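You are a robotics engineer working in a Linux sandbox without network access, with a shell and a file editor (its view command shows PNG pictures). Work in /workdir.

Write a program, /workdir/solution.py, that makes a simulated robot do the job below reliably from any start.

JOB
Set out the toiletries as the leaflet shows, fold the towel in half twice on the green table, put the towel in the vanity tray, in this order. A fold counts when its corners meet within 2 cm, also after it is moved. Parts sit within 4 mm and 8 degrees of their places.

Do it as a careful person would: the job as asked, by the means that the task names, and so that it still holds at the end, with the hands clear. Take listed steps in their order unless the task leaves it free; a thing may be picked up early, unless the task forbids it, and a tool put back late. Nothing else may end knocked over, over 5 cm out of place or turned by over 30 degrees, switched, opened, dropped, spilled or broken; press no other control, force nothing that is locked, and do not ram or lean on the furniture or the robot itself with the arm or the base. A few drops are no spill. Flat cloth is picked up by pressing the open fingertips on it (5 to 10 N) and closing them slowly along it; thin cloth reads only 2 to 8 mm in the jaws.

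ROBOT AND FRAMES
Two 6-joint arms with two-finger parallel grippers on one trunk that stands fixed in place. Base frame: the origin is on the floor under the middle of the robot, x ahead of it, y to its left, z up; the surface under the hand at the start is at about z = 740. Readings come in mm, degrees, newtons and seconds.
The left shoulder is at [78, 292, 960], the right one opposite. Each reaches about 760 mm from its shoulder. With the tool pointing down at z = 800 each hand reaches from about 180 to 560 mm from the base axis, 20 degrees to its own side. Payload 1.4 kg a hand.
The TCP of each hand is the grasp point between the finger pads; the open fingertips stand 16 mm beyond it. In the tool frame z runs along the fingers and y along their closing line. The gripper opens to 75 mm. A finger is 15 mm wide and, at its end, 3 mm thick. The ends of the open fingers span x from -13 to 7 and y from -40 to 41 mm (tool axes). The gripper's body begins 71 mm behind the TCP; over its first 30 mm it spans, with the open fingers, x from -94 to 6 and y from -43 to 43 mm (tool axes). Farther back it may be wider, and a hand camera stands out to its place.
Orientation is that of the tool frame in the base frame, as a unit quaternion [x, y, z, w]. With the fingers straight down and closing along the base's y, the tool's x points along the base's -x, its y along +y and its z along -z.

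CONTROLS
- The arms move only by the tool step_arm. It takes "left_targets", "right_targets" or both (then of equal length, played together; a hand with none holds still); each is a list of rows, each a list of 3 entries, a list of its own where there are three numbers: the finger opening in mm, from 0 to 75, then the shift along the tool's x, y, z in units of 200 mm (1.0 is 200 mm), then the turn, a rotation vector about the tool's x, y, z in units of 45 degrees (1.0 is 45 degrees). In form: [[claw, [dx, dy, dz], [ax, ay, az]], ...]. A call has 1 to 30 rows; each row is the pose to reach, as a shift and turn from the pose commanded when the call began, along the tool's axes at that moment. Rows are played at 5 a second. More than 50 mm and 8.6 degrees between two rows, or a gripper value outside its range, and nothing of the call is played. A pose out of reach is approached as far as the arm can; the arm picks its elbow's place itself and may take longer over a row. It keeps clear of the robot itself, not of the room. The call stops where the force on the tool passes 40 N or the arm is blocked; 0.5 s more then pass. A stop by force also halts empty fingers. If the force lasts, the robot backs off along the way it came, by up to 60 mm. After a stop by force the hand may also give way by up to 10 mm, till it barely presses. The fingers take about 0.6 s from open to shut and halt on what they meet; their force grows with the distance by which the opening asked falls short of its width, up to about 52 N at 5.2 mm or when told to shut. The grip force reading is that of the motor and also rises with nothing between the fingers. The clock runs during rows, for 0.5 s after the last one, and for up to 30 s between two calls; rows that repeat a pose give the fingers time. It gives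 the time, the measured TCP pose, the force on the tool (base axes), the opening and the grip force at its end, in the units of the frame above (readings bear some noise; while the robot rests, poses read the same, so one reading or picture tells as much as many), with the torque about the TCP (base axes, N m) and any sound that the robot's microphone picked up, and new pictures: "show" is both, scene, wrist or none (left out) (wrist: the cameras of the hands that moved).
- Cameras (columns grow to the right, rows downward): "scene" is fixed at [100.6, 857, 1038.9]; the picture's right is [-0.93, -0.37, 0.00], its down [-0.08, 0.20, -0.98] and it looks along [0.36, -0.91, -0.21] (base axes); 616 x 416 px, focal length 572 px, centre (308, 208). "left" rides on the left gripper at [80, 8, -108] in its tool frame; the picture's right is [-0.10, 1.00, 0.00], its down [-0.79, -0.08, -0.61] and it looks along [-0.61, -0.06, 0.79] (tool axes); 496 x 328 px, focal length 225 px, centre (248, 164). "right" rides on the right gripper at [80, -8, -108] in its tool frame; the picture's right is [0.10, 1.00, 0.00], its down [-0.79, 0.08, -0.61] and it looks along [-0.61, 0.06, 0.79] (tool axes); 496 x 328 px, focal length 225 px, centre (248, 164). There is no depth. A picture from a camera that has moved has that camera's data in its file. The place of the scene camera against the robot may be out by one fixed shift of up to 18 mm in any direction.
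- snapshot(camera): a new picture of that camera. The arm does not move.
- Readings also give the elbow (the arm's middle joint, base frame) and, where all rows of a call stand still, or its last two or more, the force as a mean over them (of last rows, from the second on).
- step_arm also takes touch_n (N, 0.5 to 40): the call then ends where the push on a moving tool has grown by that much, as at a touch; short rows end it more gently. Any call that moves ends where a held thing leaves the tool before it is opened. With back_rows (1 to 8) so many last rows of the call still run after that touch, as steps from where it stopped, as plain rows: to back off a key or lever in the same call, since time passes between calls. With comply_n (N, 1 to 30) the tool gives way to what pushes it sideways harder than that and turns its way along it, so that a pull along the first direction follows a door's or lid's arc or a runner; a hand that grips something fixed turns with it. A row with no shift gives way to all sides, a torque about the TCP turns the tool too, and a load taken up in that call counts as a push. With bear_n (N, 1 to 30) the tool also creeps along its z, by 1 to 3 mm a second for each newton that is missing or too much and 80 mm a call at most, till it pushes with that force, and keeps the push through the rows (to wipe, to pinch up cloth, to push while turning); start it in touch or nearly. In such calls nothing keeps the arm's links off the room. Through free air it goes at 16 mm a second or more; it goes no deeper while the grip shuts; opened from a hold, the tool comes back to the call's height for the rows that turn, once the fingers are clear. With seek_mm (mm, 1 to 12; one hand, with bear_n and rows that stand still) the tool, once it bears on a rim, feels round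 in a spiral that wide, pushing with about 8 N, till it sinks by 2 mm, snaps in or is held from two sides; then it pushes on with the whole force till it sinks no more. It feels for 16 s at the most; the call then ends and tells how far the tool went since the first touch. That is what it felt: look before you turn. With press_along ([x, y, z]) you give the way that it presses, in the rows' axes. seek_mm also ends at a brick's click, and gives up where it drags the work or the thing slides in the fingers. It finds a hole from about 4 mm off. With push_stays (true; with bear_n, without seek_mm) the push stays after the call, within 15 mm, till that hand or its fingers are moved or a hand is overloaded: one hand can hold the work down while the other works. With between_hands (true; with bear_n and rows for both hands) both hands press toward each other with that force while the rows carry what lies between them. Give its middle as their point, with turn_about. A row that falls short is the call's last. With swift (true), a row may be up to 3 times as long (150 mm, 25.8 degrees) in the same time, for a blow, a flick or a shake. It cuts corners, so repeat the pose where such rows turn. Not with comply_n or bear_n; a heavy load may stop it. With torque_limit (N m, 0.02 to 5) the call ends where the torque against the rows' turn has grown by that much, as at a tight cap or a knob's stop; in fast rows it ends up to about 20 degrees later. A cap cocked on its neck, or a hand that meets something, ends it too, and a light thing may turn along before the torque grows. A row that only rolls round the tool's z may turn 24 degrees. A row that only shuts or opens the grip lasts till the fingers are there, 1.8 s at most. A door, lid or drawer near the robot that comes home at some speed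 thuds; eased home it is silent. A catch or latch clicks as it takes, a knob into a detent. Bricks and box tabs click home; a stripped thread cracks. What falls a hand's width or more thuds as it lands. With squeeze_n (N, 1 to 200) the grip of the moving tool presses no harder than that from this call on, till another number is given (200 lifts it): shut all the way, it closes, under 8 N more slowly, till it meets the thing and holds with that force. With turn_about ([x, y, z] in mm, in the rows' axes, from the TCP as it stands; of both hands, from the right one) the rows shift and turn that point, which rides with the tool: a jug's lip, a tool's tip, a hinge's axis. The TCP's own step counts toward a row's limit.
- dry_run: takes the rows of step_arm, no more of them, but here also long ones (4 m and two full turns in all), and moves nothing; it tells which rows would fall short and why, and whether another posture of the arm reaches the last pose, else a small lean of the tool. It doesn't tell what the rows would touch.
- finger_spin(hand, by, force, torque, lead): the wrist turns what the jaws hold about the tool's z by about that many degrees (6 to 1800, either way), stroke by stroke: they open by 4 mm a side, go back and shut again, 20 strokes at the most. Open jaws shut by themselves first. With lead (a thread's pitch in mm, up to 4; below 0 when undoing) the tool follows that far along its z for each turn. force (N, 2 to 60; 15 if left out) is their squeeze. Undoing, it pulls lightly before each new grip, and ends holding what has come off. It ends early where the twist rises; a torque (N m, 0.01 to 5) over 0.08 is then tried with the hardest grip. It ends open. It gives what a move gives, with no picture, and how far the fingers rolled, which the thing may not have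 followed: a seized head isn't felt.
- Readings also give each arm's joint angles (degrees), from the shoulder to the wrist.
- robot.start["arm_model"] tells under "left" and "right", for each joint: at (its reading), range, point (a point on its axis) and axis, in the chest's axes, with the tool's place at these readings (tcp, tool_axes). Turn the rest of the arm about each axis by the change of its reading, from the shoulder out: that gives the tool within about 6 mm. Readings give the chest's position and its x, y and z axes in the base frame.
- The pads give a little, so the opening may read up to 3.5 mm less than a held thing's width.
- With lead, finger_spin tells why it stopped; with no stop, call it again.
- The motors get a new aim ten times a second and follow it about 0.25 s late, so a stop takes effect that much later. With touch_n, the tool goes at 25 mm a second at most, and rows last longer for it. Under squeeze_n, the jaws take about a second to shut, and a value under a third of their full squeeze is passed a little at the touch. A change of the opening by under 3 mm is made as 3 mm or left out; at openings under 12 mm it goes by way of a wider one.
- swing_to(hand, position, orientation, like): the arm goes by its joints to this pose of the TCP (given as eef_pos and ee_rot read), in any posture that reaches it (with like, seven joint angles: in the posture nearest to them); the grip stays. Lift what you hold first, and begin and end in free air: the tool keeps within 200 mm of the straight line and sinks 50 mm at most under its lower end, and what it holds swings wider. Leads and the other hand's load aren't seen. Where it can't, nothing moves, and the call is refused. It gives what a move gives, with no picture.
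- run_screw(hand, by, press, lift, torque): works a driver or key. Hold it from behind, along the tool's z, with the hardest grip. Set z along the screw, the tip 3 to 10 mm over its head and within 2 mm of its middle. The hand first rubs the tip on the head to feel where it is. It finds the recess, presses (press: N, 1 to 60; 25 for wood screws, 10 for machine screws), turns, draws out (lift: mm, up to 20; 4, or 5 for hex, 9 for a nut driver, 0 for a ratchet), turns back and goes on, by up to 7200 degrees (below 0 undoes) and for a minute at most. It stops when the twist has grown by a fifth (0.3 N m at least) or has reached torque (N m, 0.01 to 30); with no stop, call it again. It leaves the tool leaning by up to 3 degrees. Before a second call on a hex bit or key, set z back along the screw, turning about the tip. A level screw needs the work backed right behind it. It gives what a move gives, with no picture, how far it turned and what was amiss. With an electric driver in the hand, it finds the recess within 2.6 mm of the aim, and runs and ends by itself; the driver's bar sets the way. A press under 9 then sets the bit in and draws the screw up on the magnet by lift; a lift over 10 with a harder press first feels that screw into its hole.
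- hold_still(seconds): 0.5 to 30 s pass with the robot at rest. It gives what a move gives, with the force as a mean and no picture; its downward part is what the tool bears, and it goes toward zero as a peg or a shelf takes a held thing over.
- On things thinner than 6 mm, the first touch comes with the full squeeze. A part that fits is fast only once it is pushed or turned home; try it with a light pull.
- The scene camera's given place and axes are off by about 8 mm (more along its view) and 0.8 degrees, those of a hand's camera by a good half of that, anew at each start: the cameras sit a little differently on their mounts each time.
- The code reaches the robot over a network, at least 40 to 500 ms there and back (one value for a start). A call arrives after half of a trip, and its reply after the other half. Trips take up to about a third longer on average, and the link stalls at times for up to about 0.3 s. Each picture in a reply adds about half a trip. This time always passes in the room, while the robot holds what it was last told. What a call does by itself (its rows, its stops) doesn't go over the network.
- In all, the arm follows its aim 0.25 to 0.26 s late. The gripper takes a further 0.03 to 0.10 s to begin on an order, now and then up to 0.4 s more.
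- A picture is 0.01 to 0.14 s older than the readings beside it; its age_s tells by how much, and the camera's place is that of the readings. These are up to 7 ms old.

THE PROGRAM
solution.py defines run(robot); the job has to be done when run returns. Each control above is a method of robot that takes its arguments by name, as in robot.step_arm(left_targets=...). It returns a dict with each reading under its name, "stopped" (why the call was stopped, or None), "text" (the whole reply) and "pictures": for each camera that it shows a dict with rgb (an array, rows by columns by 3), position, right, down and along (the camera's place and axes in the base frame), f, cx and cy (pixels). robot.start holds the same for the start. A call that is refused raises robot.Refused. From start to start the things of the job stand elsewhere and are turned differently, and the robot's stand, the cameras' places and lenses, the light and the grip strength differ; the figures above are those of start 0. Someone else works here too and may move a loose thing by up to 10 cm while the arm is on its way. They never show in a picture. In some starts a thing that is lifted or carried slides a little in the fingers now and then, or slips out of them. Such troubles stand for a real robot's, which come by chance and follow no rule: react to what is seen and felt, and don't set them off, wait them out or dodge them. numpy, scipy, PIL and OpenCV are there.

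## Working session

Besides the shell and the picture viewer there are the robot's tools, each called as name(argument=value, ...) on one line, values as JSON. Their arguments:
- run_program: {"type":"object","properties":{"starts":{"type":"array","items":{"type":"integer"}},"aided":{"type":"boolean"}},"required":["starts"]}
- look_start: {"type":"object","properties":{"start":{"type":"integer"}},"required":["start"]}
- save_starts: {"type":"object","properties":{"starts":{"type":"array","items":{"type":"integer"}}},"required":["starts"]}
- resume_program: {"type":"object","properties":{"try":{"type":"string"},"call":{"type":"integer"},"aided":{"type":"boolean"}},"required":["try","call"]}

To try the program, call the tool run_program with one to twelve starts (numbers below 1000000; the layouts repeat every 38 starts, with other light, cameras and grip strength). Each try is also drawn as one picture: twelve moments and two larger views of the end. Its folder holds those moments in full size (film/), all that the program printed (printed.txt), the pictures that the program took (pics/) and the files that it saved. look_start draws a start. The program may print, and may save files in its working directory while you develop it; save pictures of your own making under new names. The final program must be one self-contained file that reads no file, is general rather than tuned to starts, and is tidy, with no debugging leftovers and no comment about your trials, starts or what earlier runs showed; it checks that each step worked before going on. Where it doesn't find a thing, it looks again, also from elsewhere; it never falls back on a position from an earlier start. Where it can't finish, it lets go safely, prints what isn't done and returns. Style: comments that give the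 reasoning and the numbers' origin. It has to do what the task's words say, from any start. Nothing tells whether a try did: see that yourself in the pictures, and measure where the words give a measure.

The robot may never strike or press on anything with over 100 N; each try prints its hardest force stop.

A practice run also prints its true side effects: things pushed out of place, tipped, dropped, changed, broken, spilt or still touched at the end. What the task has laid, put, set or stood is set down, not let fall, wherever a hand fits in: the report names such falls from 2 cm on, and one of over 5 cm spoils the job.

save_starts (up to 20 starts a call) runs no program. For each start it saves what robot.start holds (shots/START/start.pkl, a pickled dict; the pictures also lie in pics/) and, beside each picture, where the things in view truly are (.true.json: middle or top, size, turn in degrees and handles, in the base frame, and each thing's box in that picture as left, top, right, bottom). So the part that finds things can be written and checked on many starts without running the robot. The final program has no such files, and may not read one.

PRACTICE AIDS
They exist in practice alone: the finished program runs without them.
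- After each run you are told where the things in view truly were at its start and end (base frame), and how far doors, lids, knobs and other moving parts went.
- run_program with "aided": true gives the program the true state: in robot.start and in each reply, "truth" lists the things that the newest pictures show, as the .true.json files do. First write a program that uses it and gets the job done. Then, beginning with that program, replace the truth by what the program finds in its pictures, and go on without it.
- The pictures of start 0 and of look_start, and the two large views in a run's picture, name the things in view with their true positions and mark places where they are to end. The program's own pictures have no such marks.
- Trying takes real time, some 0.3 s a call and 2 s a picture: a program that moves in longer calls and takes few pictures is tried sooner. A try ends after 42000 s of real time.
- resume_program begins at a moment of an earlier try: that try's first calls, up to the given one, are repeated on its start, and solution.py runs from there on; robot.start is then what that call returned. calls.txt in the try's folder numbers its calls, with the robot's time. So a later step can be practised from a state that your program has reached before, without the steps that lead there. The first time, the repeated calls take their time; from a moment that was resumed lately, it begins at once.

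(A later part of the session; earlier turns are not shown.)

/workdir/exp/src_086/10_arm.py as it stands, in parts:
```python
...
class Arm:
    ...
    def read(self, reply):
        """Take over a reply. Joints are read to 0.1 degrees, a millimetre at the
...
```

View /tmp/m1234.png

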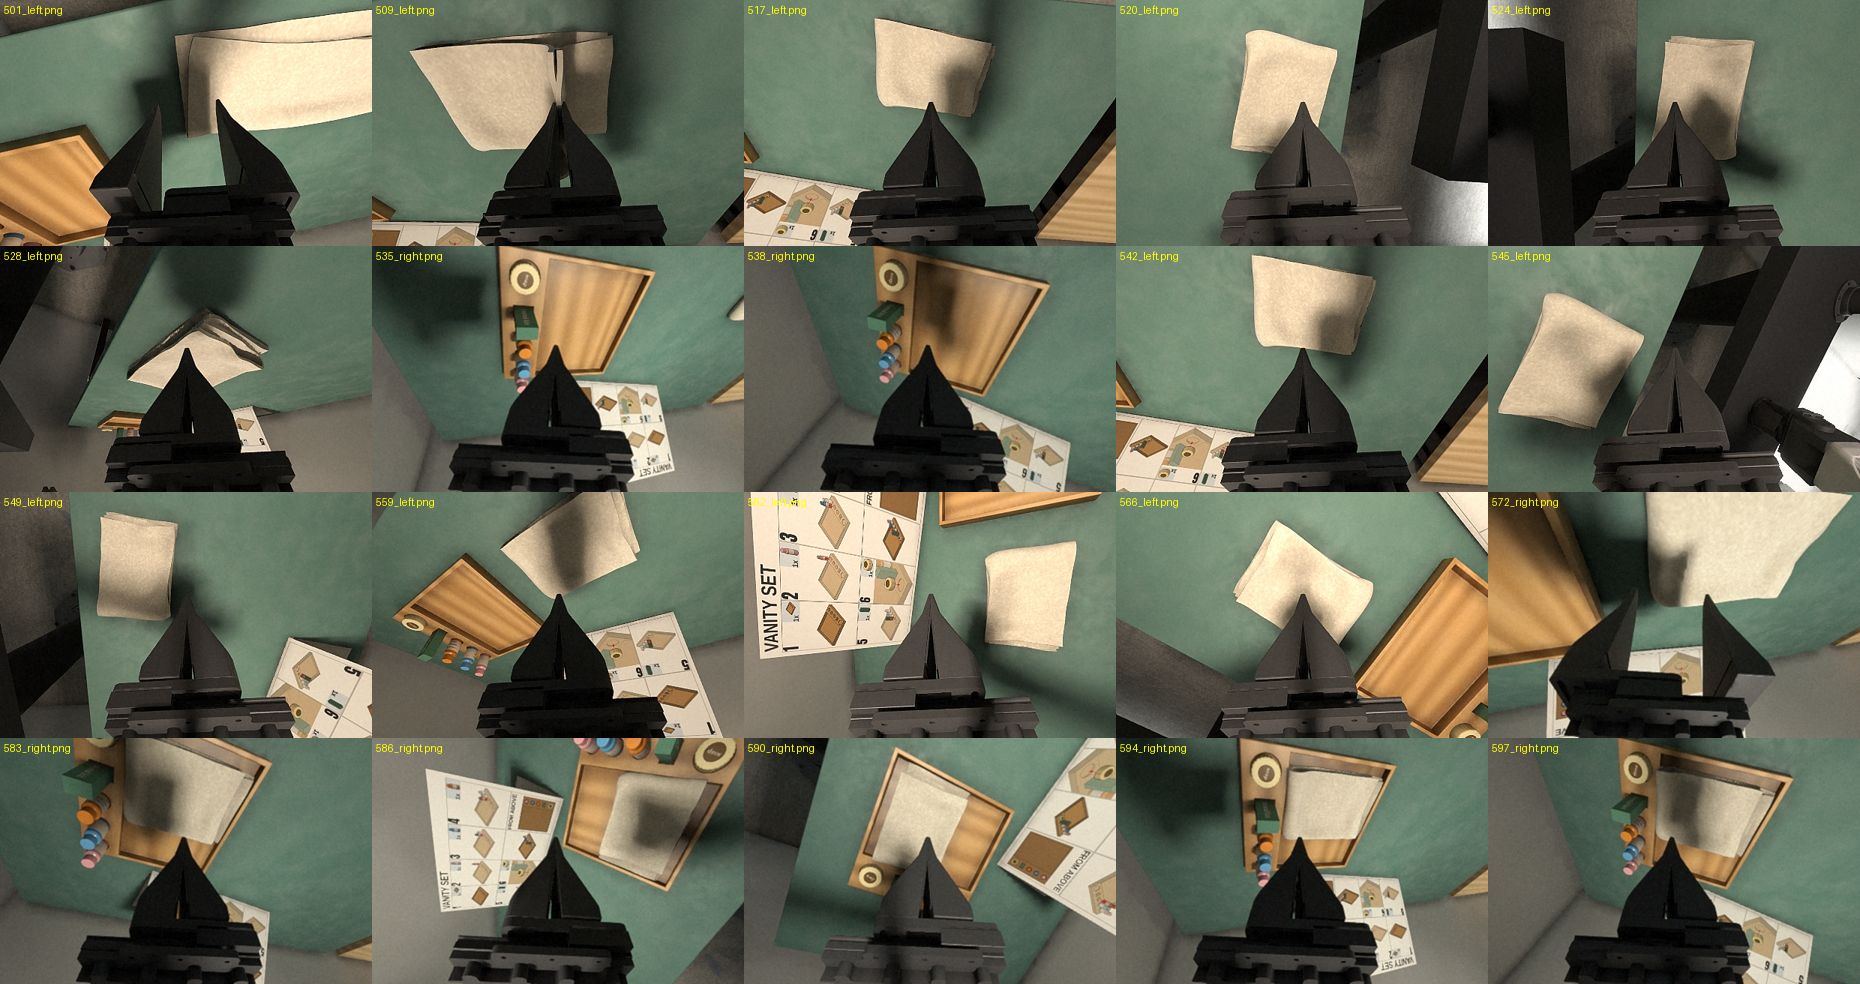

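```bash
cd /workdir && cat judge.py; ls; ls exp | tail -30; cat ov.sh; cat an23.py; cat an9.py
```

```text
"""corner spreads from pasted end corners"""
import sys,numpy as np
for l in sys.stdin:
    n,c=l.split(' ',1); C=np.array(eval(c),float)
    print(n,'level %.1f'%np.linalg.norm((C[:,None]-C)[...,:2],axis=-1).max(),end=' | ')
an1.py
an10.py
an10b.py
an11.py
an12.py
an13.py
an14.py
an15.py
an16.py
an17.py
an18.py
an19.py
an2.py
an20.pkl
an20.py
an21.py
an22.pkl
an22.py
an23.py
an3.py
an4.py
an5.py
an6.py
an7.py
an8.py
an9.py
bd0.py
both.py
build.py
cases.pkl
ck0.py
col0.py
col1.py
col2.py
col3.pkl
col3.py
col4.py
col5.py
col6.pkl
col6.py
col7.py
dr0.py
ed.py
exp
fr0.pkl
fr0.py
fr1.py
fr2.py
it0.py
it1.py
it2.py
it3.py
it4.pkl
it4.py
it5.py
it6.py
it7.py
it8.py
it9.py
judge.py
kin.py
ks.py
lay.py
mk30.py
mo0.py
mo1.py
mo2.py
mo3.py
mo4.py
mo5.py
mo6.py
mo7.py
mo8.py
mo9.py
mont.py
nf.sh
ov.sh
pics
pl0.py
pl1.py
pl2.py
pl3.py
pl4.py
rg0.py
rg1.py
rm0.py
rp.py
runs
rw0.py
shots
shots.py
si0.py
si1.py
slips.py
solution.py
sp.sh
src
st0.py
start0
summ.py
t1.py
t2.py
tip0.py
tip1.py
tn0.py
tr0.py
tr1.pkl
tr1.py
tr2.pkl
tr2.py
tr3.py
tr4.py
v
e34.py
e4.py
e5.py
e6.py
e7.py
e8.py
e9.py
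e_dog.py
final_065.txt
final_078.txt
final_086.txt
lib.txt
lib2.txt
src_064
src_069
src_072
src_074
src_075
src_077
src_086
tmp.py
towel_old.txt
towel_v2.txt
towel_v3.txt
towel_v4.txt
towel_v5.txt
towel_v6.txt
towel_v7.txt
towel_v8.txt
towel_v9.txt
# ov.sh RUN [width]: one line of events for each try
for d in runs/$1_start*; do echo -n "== ${d#*start}: "; grep -E "FAILED|SETOUT|SPREAD|FOLD1|FOLD2|STAGED|STOWED|DONE|TROUBLE|REFUSED|widths|spread:|plucked|taken|UPPER|VARIANT|STOPPED" $d/notes.txt | sed -E 's/SPREAD.*/SPREAD/; s/(FOLD1|FOLD2) .* D/\1/; s/(STAGED|STOWED) .* D/\1/; s/(plucked|taken) .*/\1/; s/; the commanded.*//; s/stopped in row [0-9]+//; s/the towel.s //; s/ +/ /g' | tr '\n' ' ' | cut -c1-${2:-1800}; done
import sys,re,glob,numpy as np
np.set_printoptions(linewidth=200,suppress=True,precision=2)
rows=[];names=[]
for run in sys.argv[1:]:
  for d in sorted(glob.glob(f'runs/{run}_start*')):
    try: T=open(d+'/notes.txt').read()
    except OSError: continue
    yaw=float(re.search(r'\] site \[.*?\] (-?\d+)',T)[1]) if '] site' in T else 0
    c,s_=np.cos(np.radians(yaw)),np.sin(np.radians(yaw))
    al=lambda t:abs(np.array(t.split(),float)@[-s_,c,0])
    for part in T.split('] FOLD1 ')[1:]:
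        P=np.array(eval(re.match(r'(\[\[.*?\]\])',part)[1]),float)
        m=re.search(r'FOLD2 (\[\[.*?\]\])',part); r2=re.findall(r'inset 2 \[(.*?)\]',part); r=re.search(r'inset 4 \[(.*?)\]',part); s=re.search(r'STOWED .*?(\[\[.*\]\]) D (\d+)',part)
        if not(m and r and len(r2)==2): continue
        L=sorted(np.flatnonzero(P[:,1]>0),key=lambda i:P[i,2]); mate={0:1,1:0,2:3,3:2}; o=[L[0],L[1],mate[L[1]],mate[L[0]]]
        Q=np.array(eval(m[1]),float); Q[0]=0; Q=Q[o]-Q[o[0]]
        rows.append((al(r2[1]),al(r2[0]),(P[o[2]]-P[o[3]])[1],(P[o[1]]-P[o[0]])[1],Q[2,1]-Q[3,1],Q[3,1],al(r[1]),int(s[2]) if s else -1)); names.append(d[5:])
R=np.array(rows)
for i in np.argsort(R[:,0]): print('short %4.0f bare %2.0f | true right %3.0f left %3.0f | L3-L4 %3.0f L4 %3.0f read %3.0f final %3d'%tuple(R[i]),names[i])
for lo,hi in ((0,5),(5,8),(8,11),(11,14),(14,17),(17,40)):
    k=(R[:,0]>=lo)&(R[:,0]<hi); print(lo,hi,k.sum(),R[k].mean(0),R[k].std(0))
"""reading of the top layer's inset after the second fold against the truth, and the outcome"""
import sys,re,glob,numpy as np
rows=[]
for run in sys.argv[1:]:
  for d in sorted(glob.glob(f'runs/{run}_start*')):
    try: T=open(d+'/notes.txt').read()
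    except OSError: continue
    for part in T.split('] FOLD2 ')[1:]:
        m=re.match(r'(\[\[.*?\]\])',part); r=re.search(r'\[(\d+)\]\s+inset 4 \[(.*?)\]',part); s=re.search(r'STOWED .*?(\[\[.*\]\]) D (\d+)',part)
        if not(m and r): continue
        Q=np.array(eval(m[1]),float); Q[0]=0; z=np.argsort(Q[:,2]); Q=Q[z]
        v=np.array(r[2].split(),float)
        rows.append((abs(v[1]),abs(v[0]),Q[:,1].max()-Q[-1,1],Q[-1,0]-Q[:,0].min(),np.linalg.norm((Q[:,None]-Q)[...,:2],axis=-1).max(),int(s[2]) if s else -1,d[5:],r[1]))
for r in sorted(rows): print('read %4.0f %4.0f  true %3.0f %3.0f D %3.0f final %3d %s %s'%r)
```

```bash
cd /workdir && cat src/dev.py; sed -n 1,101p src/00_head.py
```

```text
# ======== development only
import pickle as _pickle, time as _time, traceback as _tb, zlib as _zlib
_LOG = []; _NOTES = []; _T = {}
def note(*a):
    s = ' '.join(np.array2string(x, precision=1 if np.abs(x).max(initial=0) > 30 else 2, suppress_small=True, max_line_width=400).replace('\n', '') if isinstance(x, np.ndarray) else ('%.2f' % x if isinstance(x, (float, np.floating)) else str(x)) for x in a)
    _NOTES.append('[%d] %s' % (len(_LOG) - 1, s))
def truth(name):
    return _T.get(name)
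def _keep(r):
    r = dict(r)
    for t in r.get('truth') or []:
        _T[t['name'] + ('_top' if 'top' in t else '')] = t
    r['pictures'] = {k: dict(v, rgb=cv2.imencode('.png', v['rgb'])[1]) for k, v in r.get('pictures', {}).items()}
    return r
class _Logged:
    def __init__(s, robot):
        s._r = robot; s.start = robot.start; s.Refused = robot.Refused; _LOG.append(('start', {}, _keep(robot.start)))
    def __getattr__(s, n):
        def f(**k):
            _snap()
            try: r = getattr(s._r, n)(**k)
            except s.Refused as e:
                _LOG.append((n, k, str(e))); note('REFUSED', n, str(e)); raise
            _LOG.append((n, k, _keep(r)))
            extra = [x + ': ' + str(r[x]) for x in r if not x.startswith(('left_', 'right_', 'chest', 'left joints', 'right joints')) and x not in ('stopped', 'text', 'time_s', 'truth', 'pictures', 'taken')]
            if extra: note('   >>', n, *extra)
            return r
        return f
_run = run
def run(robot):
    t = _time.time(); c = _time.process_time()
    try: _run(_Logged(robot))
    except Exception:
        note(_tb.format_exc()); print(_tb.format_exc()[-300:])
    note('real', _time.time() - t, 'cpu', _time.process_time() - c)
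    _dump_state(); _pickle.dump(_LOG, open('log.pkl', 'wb')); open('notes.txt', 'w').write('\n'.join(_NOTES) + '\n')

def _unpack(r):
    return dict(r, pictures={k: dict(v, rgb=cv2.imdecode(v['rgb'], 1)) for k, v in r['pictures'].items()})
class _Replay:
    class Refused(Exception): pass
    def __init__(s, d): s.L = _pickle.load(open('/workdir/runs/%s/log.pkl' % d, 'rb')); s.i = 0; s.start = _unpack(s.L[0][2])
    def __getattr__(s, n):
        def f(**k):
            s.i += 1; assert s.L[s.i][0] == n
            if isinstance(s.L[s.i][2], str): raise s.Refused(s.L[s.i][2])
            _LOG.append(s.L[s.i]); _keep(dict(s.L[s.i][2], pictures={}))
            return _unpack(s.L[s.i][2])
        return f
def mine(tray, p):
    """true base coordinates -> the program's frame"""
    t = truth('vanity tray_top')
    return tray.to_room((np.array(p) - at(t['top'], 0)) @ turn((t['yaw'] + 90) * UP) + [0, 34, 0])
_KEPT = {}; _SNAPS = {}
def keep(**k): _KEPT.update(k)
def _snap():
    import copy
    if 'body' in _KEPT: _SNAPS[len(_LOG) - 1] = [copy.deepcopy(a.__dict__) for a in _KEPT['body'].arms]
def _dump_state():
    _snap()
    _pickle.dump((_SNAPS, {k: (type(v).__name__, {a: b for a, b in v.__dict__.items() if isinstance(b, (np.ndarray, float, int, str, bool, np.floating))}) for k, v in _KEPT.items() if k != 'body'}), open('state.pkl', 'wb'))
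def resume(robot, d, call):
    """body and kept objects as they were after that call of that try"""
    snaps, objs = _pickle.load(open('/workdir/runs/%s/state.pkl' % d, 'rb'))
    L = _pickle.load(open('/workdir/runs/%s/log.pkl' % d, 'rb'))
    del _LOG[:]; _T.clear()
    for e in L[:call + 1]:
        _LOG.append(e if len(_LOG) == 0 or isinstance(e[2], str) else (e[0], e[1], dict(e[2], pictures={})))
        if not isinstance(e[2], str): _keep(dict(e[2], pictures={}))
    body = Body.__new__(Body); body.robot = robot; body.arms = []
    for s in snaps[call]:
        a = Arm.__new__(Arm); a.__dict__.update(s); a.read(robot.start); body.arms.append(a)
    body.left, body.right = body.arms
    out = {}
    for k, (c, s) in objs.items():
        o = globals()[c].__new__(globals()[c]); o.__dict__.update(s); out[k] = o
    keep(body=body, **out)
    return body, out
def ortho(views, cells, z=745.):
    ims = []
    for v in views:
        m = v.project(at(cells, z)).astype(np.float32)
        ims.append(cv2.remap(v.rgb * v.free[..., None], m, None, cv2.INTER_LINEAR))
    ims = np.array(ims); w = (ims[..., 1:2] > 5) * ims[..., 1:2] ** 2
    return (ims * w).sum(0) / (w.sum(0) + 1e-6)
def corners_true(tray):
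    t = truth('towel')
    return mine(tray, t['own_corners']) if t and truth('vanity tray_top') else np.zeros((0, 3))
_SHOTS = []
def shot(room, o):
    """picture of the work area in the tray's frame, 2 mm a pixel"""
    cells = room.tray.to_room(at(grid(np.arange(300, -300, -2.), np.arange(880, -100, -2.)), 745.))
    im = np.clip(ortho(o.views, cells) * [0.83, 1, 0.85], 0, 255).astype(np.uint8)
    cs = cv2.findContours((o.chart.read(o.mask, cells) > .5).astype(np.uint8), cv2.RETR_LIST, cv2.CHAIN_APPROX_NONE)[0]
    for c in cs: im[c[::4, 0, 1], c[::4, 0, 0]] = (0, 0, 255)
    _SHOTS.append([len(_LOG) - 1, im, room.tray])
    C = corners_true(room.tray)
    for i, c in enumerate(C): mark(c, (255, 0, 0), '%d:%d' % (i, c[2] - 740))
    cv2.putText(im, '%d %.2f' % (len(_LOG) - 1, o.cover), (4, 14), 0, 0.5, (255, 255, 0))
    note('shot', len(o.views), 'cover', o.cover, C.round(), truth('towel') and truth('towel')['lies_open'])
    _save_shot()
def _px(p):
    o = _SHOTS[-1][2].to_own(at(p, 0.)); return (int(round((880 - o[1]) / 2)), int(round((300 - o[0]) / 2)))
def _save_shot(): cv2.imwrite('shot%04d.png' % _SHOTS[-1][0], _SHOTS[-1][1][..., ::-1])
def mark(p, colour=(255, 255, 0), text='', to=None):
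    if not _SHOTS: return
    im = _SHOTS[-1][1]; cv2.circle(im, _px(p), 2, colour, -1)
    if to is not None: cv2.line(im, _px(p), _px(to), colour, 1)
    if text: cv2.putText(im, text, (_px(p)[0] + 3, _px(p)[1] - 3), 0, 0.35, colour)
    _save_shot()
def prepare(robot):
    body = Body(robot); keep(body=body)
    tray, views = calibrate(body)
    room = Room(body, tray, views); keep(tray=tray, room=room)
    room.park(body.right)
    return room
def resume_room(robot, d, call):
    body, K = resume(robot, d, call); room = K['room']; room.body = body; room.tray = K['tray']; room.things = {}
    for (kind, name), seat in zip([(Bottle, "lotion"), (Bottle, "mouthwash"), (Bottle, "bath gel"), (Carton, "dental kit"), (Soap, "soap")], SEATS):
        room.things[name] = kind(name, seat).balls(room.tray.to_room(seat), room.tray.axes)
    room.chart = Chart([-400, -850], [1300, 1300], 5.0)
    return room
def st(room, tag, *cams):
    for c in cams or ('scene',): room.body.robot.snapshot(camera=c)
    L = room.body.left; t = truth('towel')
    note(tag, corners_true(room.tray).round(), t['lies_open'], t['top_z'], 'gap', L.opening, 'tips', L.pose()[0] + L.pose()[1] @ PINCH)
    return corners_true(room.tray)
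_NAMES = {'lotion': 'lotion bottle', 'mouthwash': 'mouthwash bottle', 'bath gel': 'bath gel bottle', 'dental kit': 'dental kit', 'soap': 'wrapped soap'}
def off_truth(tray, item, foot, axes):
    """centre minus true centre, yaw minus true yaw, true tilt"""
    t = truth(_NAMES[item.name])
    if not t or not truth('vanity tray_top'): return np.zeros(0)
    return np.r_[foot + item.height / 2 * axes[:, 2] - mine(tray, t['centre']), 0 if item.round else wrap(bearing(axes[:, 1]) - t['yaw'], 180), t['tilt']].round(1)

def tw(T, tag, *cams):
    """true corners in the site's frame; a packet's corners against its first, in its own axes"""
    for c in cams: T.body.robot.snapshot(camera=c)
    C = corners_true(T.room.tray)
    if not len(C): return note(tag)
    own = lambda p: (p - T.site[0]) @ turn(T.site[1] * UP)
    tips = [own(a.pose()[0] + a.pose()[1] @ PINCH).round().astype(int).tolist() for a in T.body.arms if a.gap == 0 and a.opening > 0.5]
    D = norm((C[:, None] - C)[..., :2])[np.triu_indices(4, 1)]
    P = own(C)
    if D.max() < 80: P[1:] -= P[0]; D = D[[D.argmax()]]
    note(tag, str(P.round().astype(int).tolist()).replace(' ', ''), 'tips' * bool(tips), str(tips or '').replace(' ', ''), 'D', D[D < 80].round().astype(int).tolist())
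def setup(robot, d, call):
    room = resume_room(robot, d, call)
    T = Towel(room); keep(towel=T)
    return T
def pk(T, tag, *cams):
    """packet: centre, axis bearing, corners against the lowest in its own axes"""
    for c in cams: T.body.robot.snapshot(camera=c)
    t = truth('towel'); tray = T.room.tray
    if not t or not truth('vanity tray_top'): return note(tag)
    C, Q, M = corners_true(tray), mine(tray, t['corners']), mine(tray, t['centre'])
    i = norm((Q - C.mean(0))[:, :2]).argmin(); Q = np.roll(Q, -i, 0)
    a, b = Q[0] - Q[1] + Q[3] - Q[2], Q[0] - Q[3] + Q[1] - Q[2]
    if norm(a) < norm(b): a, b = b, a
    P = (C - C[0]) @ turn(bearing(a) * UP)
    note(tag, 'mid', tray.to_own(M)[:2].round(), 'axis %d %d' % (bearing(a), bearing(b)), 'size %d %d' % (norm(a) / 2, norm(b) / 2), 'top', t['top_z'], 'z0 %d' % (C[0, 2] - 740), str(P[1:].round().astype(int).tolist()).replace(' ', ''), 'D %d' % norm((C[:, None] - C)[..., :2]).max())
    return M, bearing(a)
"""Set out the toiletries, fold the towel twice and lay it in the vanity tray.

The arms are soft and their readings are off by degrees, while a well leaves 1.4 mm of play. So the program
  1. calibrates each arm and its hand camera on the tray, whose edges it knows, and maps the table;
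  2. finds each item by colour and shape, grips it, and feels it into its well;
  3. strokes the crumpled towel flat, folds it lengthwise with both hands and crosswise with one;
  4. draws the folded towel into the tray, and looks at the toiletries once more.
Each step is checked in new pictures, and done again from what they show if it has not worked.

Lengths are in mm and angles in degrees, in the base frame unless said otherwise. The sizes and colours of the things
are measured in the hand cameras' pictures, and the arms' properties from their readings against their commands.
"""
from collections import namedtuple
from contextlib import suppress

import cv2
import numpy as np
from scipy import ndimage
from scipy.spatial.transform import Rotation

TABLE_Z = 740.0
UP = np.array([0.0, 0.0, 1.0])
OPEN = 75.0
TIP = 16.0  # the fingertips stand this far beyond the TCP


class Failure(Exception):
    """A step did not work."""


class Slipped(Failure):
    """The hand has lost what it held."""


# ---------------------------------------------------------------- geometry

def turn(degrees):
    """Rotation matrices for rotation vectors."""
    return Rotation.from_rotvec(np.radians(degrees)).as_matrix()


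def turn_of(matrix):
    """Rotation vectors for rotation matrices."""
    return np.degrees(Rotation.from_matrix(matrix).as_rotvec())


def tool(yaw, pitch=0.0, roll=0.0):
    """Tool axes. With no pitch the fingers point down and the camera looks
    toward `yaw`; pitch swings the fingertips out that way."""
    angles = np.stack(np.broadcast_arrays(yaw, -np.asarray(pitch), roll), -1)
    return Rotation.from_euler("ZYX", angles, degrees=True).as_matrix() @ np.diag([-1.0, 1.0, -1.0])


def align(a, b):
    """The smallest rotation that turns the unit vector a into b."""
    axis = np.cross(a, b)
    return turn(unit(axis) * np.degrees(np.arctan2(norm(axis), np.dot(a, b))))


def heading(yaw):
    """Level unit vectors."""
    yaw = np.radians(yaw)
    return np.stack([np.cos(yaw), np.sin(yaw), 0 * yaw], -1)


def bearing(v):
    return np.degrees(np.arctan2(v[..., 1], v[..., 0]))


def wrap(angle, period=360.0):
    return (angle + period / 2) % period - period / 2


def norm(v):
    return np.linalg.norm(v, axis=-1)


def unit(v):
    return v / (norm(v)[..., None] + 1e-9)


def at(xy, z):
    """The given points, moved to height z."""
    xy = np.asarray(xy, float)[..., :2]
    return np.concatenate([xy, np.broadcast_to(z, xy.shape[:-1])[..., None]], -1)


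def grid(*axes):
    return np.stack(np.meshgrid(*axes, indexing="ij"), -1)


def between(rows, places):
    """Rows read off at fractional places."""
    return np.stack([np.interp(places, np.arange(len(rows)), column) for column in np.transpose(rows)], -1)


def apply(R, v):
    """R @ v for stacks of matrices and vectors."""
    return np.einsum("...ij,...j->...i", R, v)
```

```bash
cd /workdir && for d in runs/085_start*; do echo "== $d"; grep -E "FOLD1|FOLD2|STAGED|STOWED|inset 4" $d/notes.txt | cut -c1-200; done; cat slips.py; grep -n "swing_to" -B22 -A8 src/10_arm.py | sed -n 1,120p
```

```text
== runs/085_start1212
[1487] FOLD1 [[-15,192,3],[-13,-202,3],[-16,-182,14],[-16,191,15]]   D [1, 21]
[1524] FOLD2 [[-15,193,3],[1,1,23],[1,12,9],[-1,-1,6]]   D [13]
[1538]   inset 4 [  6.31 -15.24   0.  ] True
[1569] STAGED mid [-35. 299.] axis 134 -133 size 189 140 top 783.00 z0 2 [[0,0,22],[12,-2,9],[-1,1,6]] D 13
[1596] STOWED mid [-36.  30.] axis 134 -133 size 185 139 top 784.00 z0 8 [[-6,3,21],[4,-4,12],[-4,1,6]] D 13
== runs/085_start1213
[549] FOLD1 [[-5,187,6],[4,-205,3],[0,-193,9],[-7,190,11]]   D [4, 13]
[587] FOLD2 [[-6,188,3],[4,-2,25],[2,12,12],[-1,3,6]]   D [14]
[599]   inset 4 [  4.  -12.5   0. ] True
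[634] STAGED mid [-49. 311.] axis 90 -179 size 197 135 top 774.00 z0 3 [[-3,-4,25],[11,-3,12],[2,1,6]] D 14
[660] STOWED mid [-43.  24.] axis 90 -179 size 193 129 top 792.00 z0 10 [[-8,-4,23],[8,-6,12],[0,0,5]] D 16
== runs/085_start1214
[465] FOLD1 [[-1,196,3],[3,-198,3],[2,-186,12],[-1,199,14]]   D [3, 12]
[499] FOLD2 [[-1,195,3],[-2,-2,22],[2,9,11],[0,4,6]]   D [12]
[510]   inset 4 [  2. -10.   0.] True
[546] STAGED mid [-89. 306.] axis 88 179 size 198 135 top 768.00 z0 3 [[-3,1,22],[9,-3,11],[4,0,6]] D 12
[570] STOWED mid [-43.  24.] axis 91 -178 size 192 131 top 790.00 z0 9 [[-6,0,22],[5,-4,11],[2,-2,6]] D 11
== runs/085_start1215
[376] FOLD1 [[-4,196,5],[-6,-197,3],[-9,-184,9],[-4,200,14]]   D [4, 13]
[413] FOLD2 [[-5,197,4],[-1,-4,24],[-1,8,12],[0,4,6]]   D [12]
[424]   inset 4 [  0.31 -12.     0.  ] True
[458] STAGED mid [-45. 306.] axis 90 -179 size 195 138 top 774.00 z0 4 [[-4,2,24],[8,1,12],[4,0,6]] D 12
[485] STOWED mid [-41.  26.] axis 89 -179 size 191 132 top 789.00 z0 10 [[-6,0,24],[6,-3,12],[1,-1,6]] D 12
== runs/085_start1216
[441] FOLD1 [[-14,189,3],[-4,-205,3],[-3,-192,9],[-16,190,11]]   D [3, 13]
[478] FOLD2 [[-14,189,3],[-4,-10,19],[-5,6,13],[-3,2,6]]   D [16]
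[492]   inset 4 [ -0.79 -14.98   0.  ] True
[528] STAGED mid [-40. 300.] axis 88 178 size 197 139 top 781.00 z0 3 [[-10,4,19],[6,4,13],[2,2,6]] D 16
[555] STOWED mid [-35.  30.] axis 89 179 size 192 135 top 785.00 z0 9 [[-13,7,19],[2,3,14],[-1,1,6]] D 15
== runs/085_start1217
[356] FOLD1 [[6,191,3],[17,-201,3],[17,-187,20],[5,196,14]]   D [5, 14]
[390] FOLD2 [[5,191,3],[1,0,20],[3,13,12],[-1,5,6]]   D [13]
[404]   inset 4 [  3. -12.   0.] True
[440] STAGED mid [-88. 309.] axis 90 -178 size 198 134 top 770.00 z0 3 [[0,-1,20],[13,-2,12],[5,2,6]] D 13
[470] STOWED mid [-42.  27.] axis 90 -179 size 194 131 top 786.00 z0 9 [[-5,-3,20],[7,-5,12],[0,0,6]] D 12
== runs/085_start1218
[387] FOLD1 [[-15,199,10],[-15,-194,3],[-17,-175,8],[-13,201,17]]   D [2, 19]
[424] FOLD2 [[-15,200,5],[-8,-6,22],[-4,6,13],[1,1,6]]   D [12]
[435]   inset 4 [-0.78 -9.97  0.  ] True
[470] STAGED mid [-39. 309.] axis 89 -177 size 193 136 top 780.00 z0 5 [[-5,6,22],[6,3,13],[1,-2,6]] D 11
[496] STOWED mid [-32.  29.] axis 86 179 size 185 138 top 784.00 z0 12 [[-7,8,20],[2,1,12],[-1,-3,6]] D 12
== runs/085_start1219
[328] FOLD1 [[-5,194,3],[3,-198,3],[-1,-186,9],[-4,200,14]]   D [6, 13]
[366] FOLD2 [[-5,194,3],[0,-1,20],[0,15,13],[0,7,6]]   D [16]
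[377]   inset 4 [  1.34 -12.97   0.  ] True
[412] STAGED mid [-44. 310.] axis 92 -178 size 198 136 top 779.00 z0 3 [[-2,-1,20],[14,0,14],[6,-1,6]] D 16
[439] STOWED mid [-40.  26.] axis 89 179 size 194 131 top 790.00 z0 9 [[-6,0,20],[10,-3,14],[3,-1,5]] D 16
== runs/085_start1220
[331] FOLD1 [[2,196,3],[7,-201,3],[4,-185,9],[1,198,12]]   D [2, 16]
[368] FOLD2 [[2,196,3],[-2,-5,23],[-2,8,12],[-1,2,6]]   D [13]
[379]   inset 4 [  0.34 -13.     0.  ] True
[414] STAGED mid [-43. 307.] axis 92 -177 size 197 137 top 774.00 z0 3 [[-6,2,23],[7,3,12],[2,1,6]] D 13
[447] STOWED mid [-41.  27.] axis 91 -178 size 192 132 top 788.00 z0 9 [[-7,-1,23],[6,-2,12],[1,-1,6]] D 13
== runs/085_start1221
[384] FOLD1 [[2,201,3],[3,-193,3],[-2,-178,7],[2,205,14]]   D [4, 16]
[418] FOLD2 [[2,201,3],[-3,-5,23],[-8,5,14],[0,4,6]]   D [11]
[429]   inset 4 [ -0. -10.   0.] True
[465] STAGED mid [-44. 304.] axis 90 -179 size 196 140 top 776.00 z0 3 [[-5,2,23],[6,8,14],[5,0,6]] D 12
[488] STOWED mid [-36.  25.] axis 88 179 size 189 135 top 791.00 z0 9 [[-11,3,22],[3,6,14],[0,-1,6]] D 14
== runs/085_start1222
[465] FOLD1 [[7,192,3],[2,-200,3],[0,-192,12],[7,195,12]]   D [3, 8]
[523] FOLD1 [[11,200,3],[0,-196,3],[-3,-181,16],[10,200,13]]   D [1, 15]
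[557] FOLD2 [[11,200,3],[-3,-9,19],[-4,5,11],[-1,0,6]]   D [14]
[568]   inset 4 [ -0.45 -16.99   0.  ] True
[601] STAGED mid [-41. 305.] axis 91 -178 size 195 139 top 780.00 z0 3 [[-10,5,19],[4,5,11],[0,2,6]] D 13
[628] STOWED mid [-38.  28.] axis 91 -178 size 190 134 top 786.00 z0 9 [[-11,4,19],[3,2,11],[0,1,6]] D 14
== runs/085_start1235
[447] FOLD1 [[-13,200,3],[-5,-198,3],[-11,-178,6],[-11,199,15]]   D [2, 21]
[484] FOLD2 [[-12,200,3],[11,-5,30],[1,2,14],[1,1,7]]   D [13]
[495]   inset 4 [15.33 -8.15  0.  ] True
[527] STAGED mid [-40. 308.] axis 138 -130 size 194 137 top 775.00 z0 3 [[-7,-10,29],[1,-1,14],[0,-1,7]] D 12
[553] STOWED mid [-34.  33.] axis 132 -136 size 191 135 top 781.00 z0 9 [[-8,-10,28],[2,-6,20],[-2,-4,11]] D 13
import glob,pickle,numpy as np,sys,os,re
n=0;tot=0
for f in sorted(glob.glob('runs/0[1-7]*/log.pkl')):
    d=os.path.dirname(f)
    notes=open(d+'/notes.txt').read() if os.path.exists(d+'/notes.txt') else ''
    if 'gripped' not in notes: continue
    tot+=1
    if not re.search('TROUBLE.*(left the tool|slipped)',notes): continue
    L=pickle.load(open(f,'rb'))
    g=[(int(m.group(1)),m.group(2)) for m in re.finditer(r'\[(\d+)\] gripped ([a-z ]+?) [\d.]',notes)]
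    pl=[(int(m.group(1)),m.group(2)) for m in re.finditer(r'\[(\d+)\] plan (.*)',notes)]
    for i,(nm,k,r) in enumerate(L):
        if isinstance(r,dict) and r.get('stopped') and 'left the tool' in r['stopped']:
            gg=[x for x in g if x[0]<=i]
            if not gg or i-gg[-1][0]>40: continue
            side='left' if 'left_targets' in k else 'right'
            j=gg[-1][0]; p0=np.array(L[j][2][side+'_eef_pos']); p1=np.array(r[side+'_eef_pos'])
            name=gg[-1][1]
            def tr(rng):
                for a in rng:
                    if isinstance(L[a][2],dict):
                        for t in L[a][2].get('truth') or []:
                            if name in t['name'] and 'middle' in t: return np.array(t['middle'])
            a=tr(range(j,-1,-1)); b=tr(range(i+3,len(L)))
            print(d[5:],name,'#%d'%len(gg),side,[x for x in pl if x[0]<=i][-1][1].split('pitch')[1][:7],'calls',i-j,'dt %.1f'%(r['time_s']-L[j][2]['time_s']),'moved',(p1-p0).round(),'from',a,'to',b, 'STOP' if 'Stopped' in open(d+'/printed.txt').read() else '')
            n+=1
print(n,tot)
153-
154-
155-class Body:
156-    """Moves the arms and takes their pictures."""
157-
158-    def __init__(self, robot):
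159-        self.robot = robot
160-        self.left, self.right = self.arms = [Arm(name, robot.start) for name in ("left", "right")]
161-
162-    def call(self, control, **arguments):
163-        reply = getattr(self.robot, control)(**arguments)
164-        for arm in self.arms:
165-            arm.read(reply)
166-        return reply
167-
168-    def anchor(self, arm):
169-        """Rows count from the commanded pose, which no reading gives. Command the present pose
170-        outright, so that it is known from here on."""
171-        p, R = self.chain_pose(arm)
172-        like = np.zeros(7)
173-        like[arm.joints] = arm.command = arm.q.copy()
174-        try:
175:            self.call("swing_to", hand=arm.name, position=p.tolist(),
176-                      orientation=Rotation.from_matrix(R).as_quat().tolist(), like=like.tolist())
177-        except self.robot.Refused as refusal:  #dbg
178-            note("anchor refused", refusal)  #dbg
179-        except self.robot.Refused:
180-            pass  # the reading is then the best guess
181-
182-    @staticmethod
183-    def chain_pose(arm):
```

```bash
cd /workdir && cat start0/pics/000_scene.json | head -50; ls shots | head -3; python3 - <<'E'
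import json,glob
f=sorted(glob.glob('/workdir/shots/*/pics/*scene*.true.json'))[0]
print(f); print(open(f).read()[:3000])
E
```

```text
{"position": [100.6, 857.0, 1038.9], "right": [-0.9277, -0.3734, 0.0], "down": [-0.0799, 0.1984, -0.9769], "along": [0.3647, -0.9062, -0.2139], "f": 571.5, "cx": 308.0, "cy": 208.0, "age_s": 0.066}0
1
10
/workdir/shots/0/pics/000_scene.true.json
{"time_s": 0.0, "things": [{"name": "lotion bottle", "centre": [371.0, 185.0, 779.0], "size": [30.0, 30.0, 78.0], "yaw": 177.0, "tilt": 0, "foot_top_z": [740.0, 818.0], "box": [297, 256, 320, 318]}, {"name": "mouthwash bottle", "centre": [467.0, 154.0, 779.0], "size": [30.0, 30.0, 78.0], "yaw": 16.0, "tilt": 0, "foot_top_z": [740.0, 818.0], "box": [244, 244, 266, 289]}, {"name": "bath gel bottle", "centre": [321.0, -171.0, 779.0], "size": [30.0, 30.0, 78.0], "yaw": -171.0, "tilt": 0, "foot_top_z": [740.0, 818.0], "box": [395, 207, 412, 251]}, {"name": "dental kit", "centre": [473.0, -358.0, 785.0], "size": [34.0, 22.0, 90.0], "yaw": 52.0, "tilt": 0, "foot_top_z": [740.0, 830.0], "box": [346, 181, 364, 222]}, {"name": "wrapped soap", "centre": [318.0, 3.0, 750.0], "size": [46.0, 46.0, 20.0], "yaw": -2.0, "tilt": 0, "foot_top_z": [740.0, 760.0], "box": [367, 262, 396, 282]}, {"name": "towel", "centre": [483.0, 265.0, 760.0], "corners": [[543.0, 322.0, 763.0], [452.0, 421.0, 757.0], [376.0, 266.0, 759.0], [516.0, 151.0, 743.0]], "top_z": 812.0, "own_corners": [[502.0, 305.0, 743.0], [526.0, 184.0, 744.0], [438.0, 149.0, 744.0], [431.0, 386.0, 743.0]], "lies_open": 0.31, "box": [126, 257, 281, 381]}, {"name": "green table", "top": [630.0, 170.0, 740.0], "size": [1290.0, 710.0], "yaw": -90.0}, {"name": "vanity tray", "top": [520.0, -91.0, 746.0], "size": [200.0, 260.0], "yaw": -90.0}, {"name": "vanity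 tray", "centre": [520.0, -125.0, 752.0], "size": [284.0, 276.0, 24.0], "yaw": -90.0, "tilt": 0, "foot_top_z": [740.0, 764.0], "box": [195, 214, 384, 275]}]}
```

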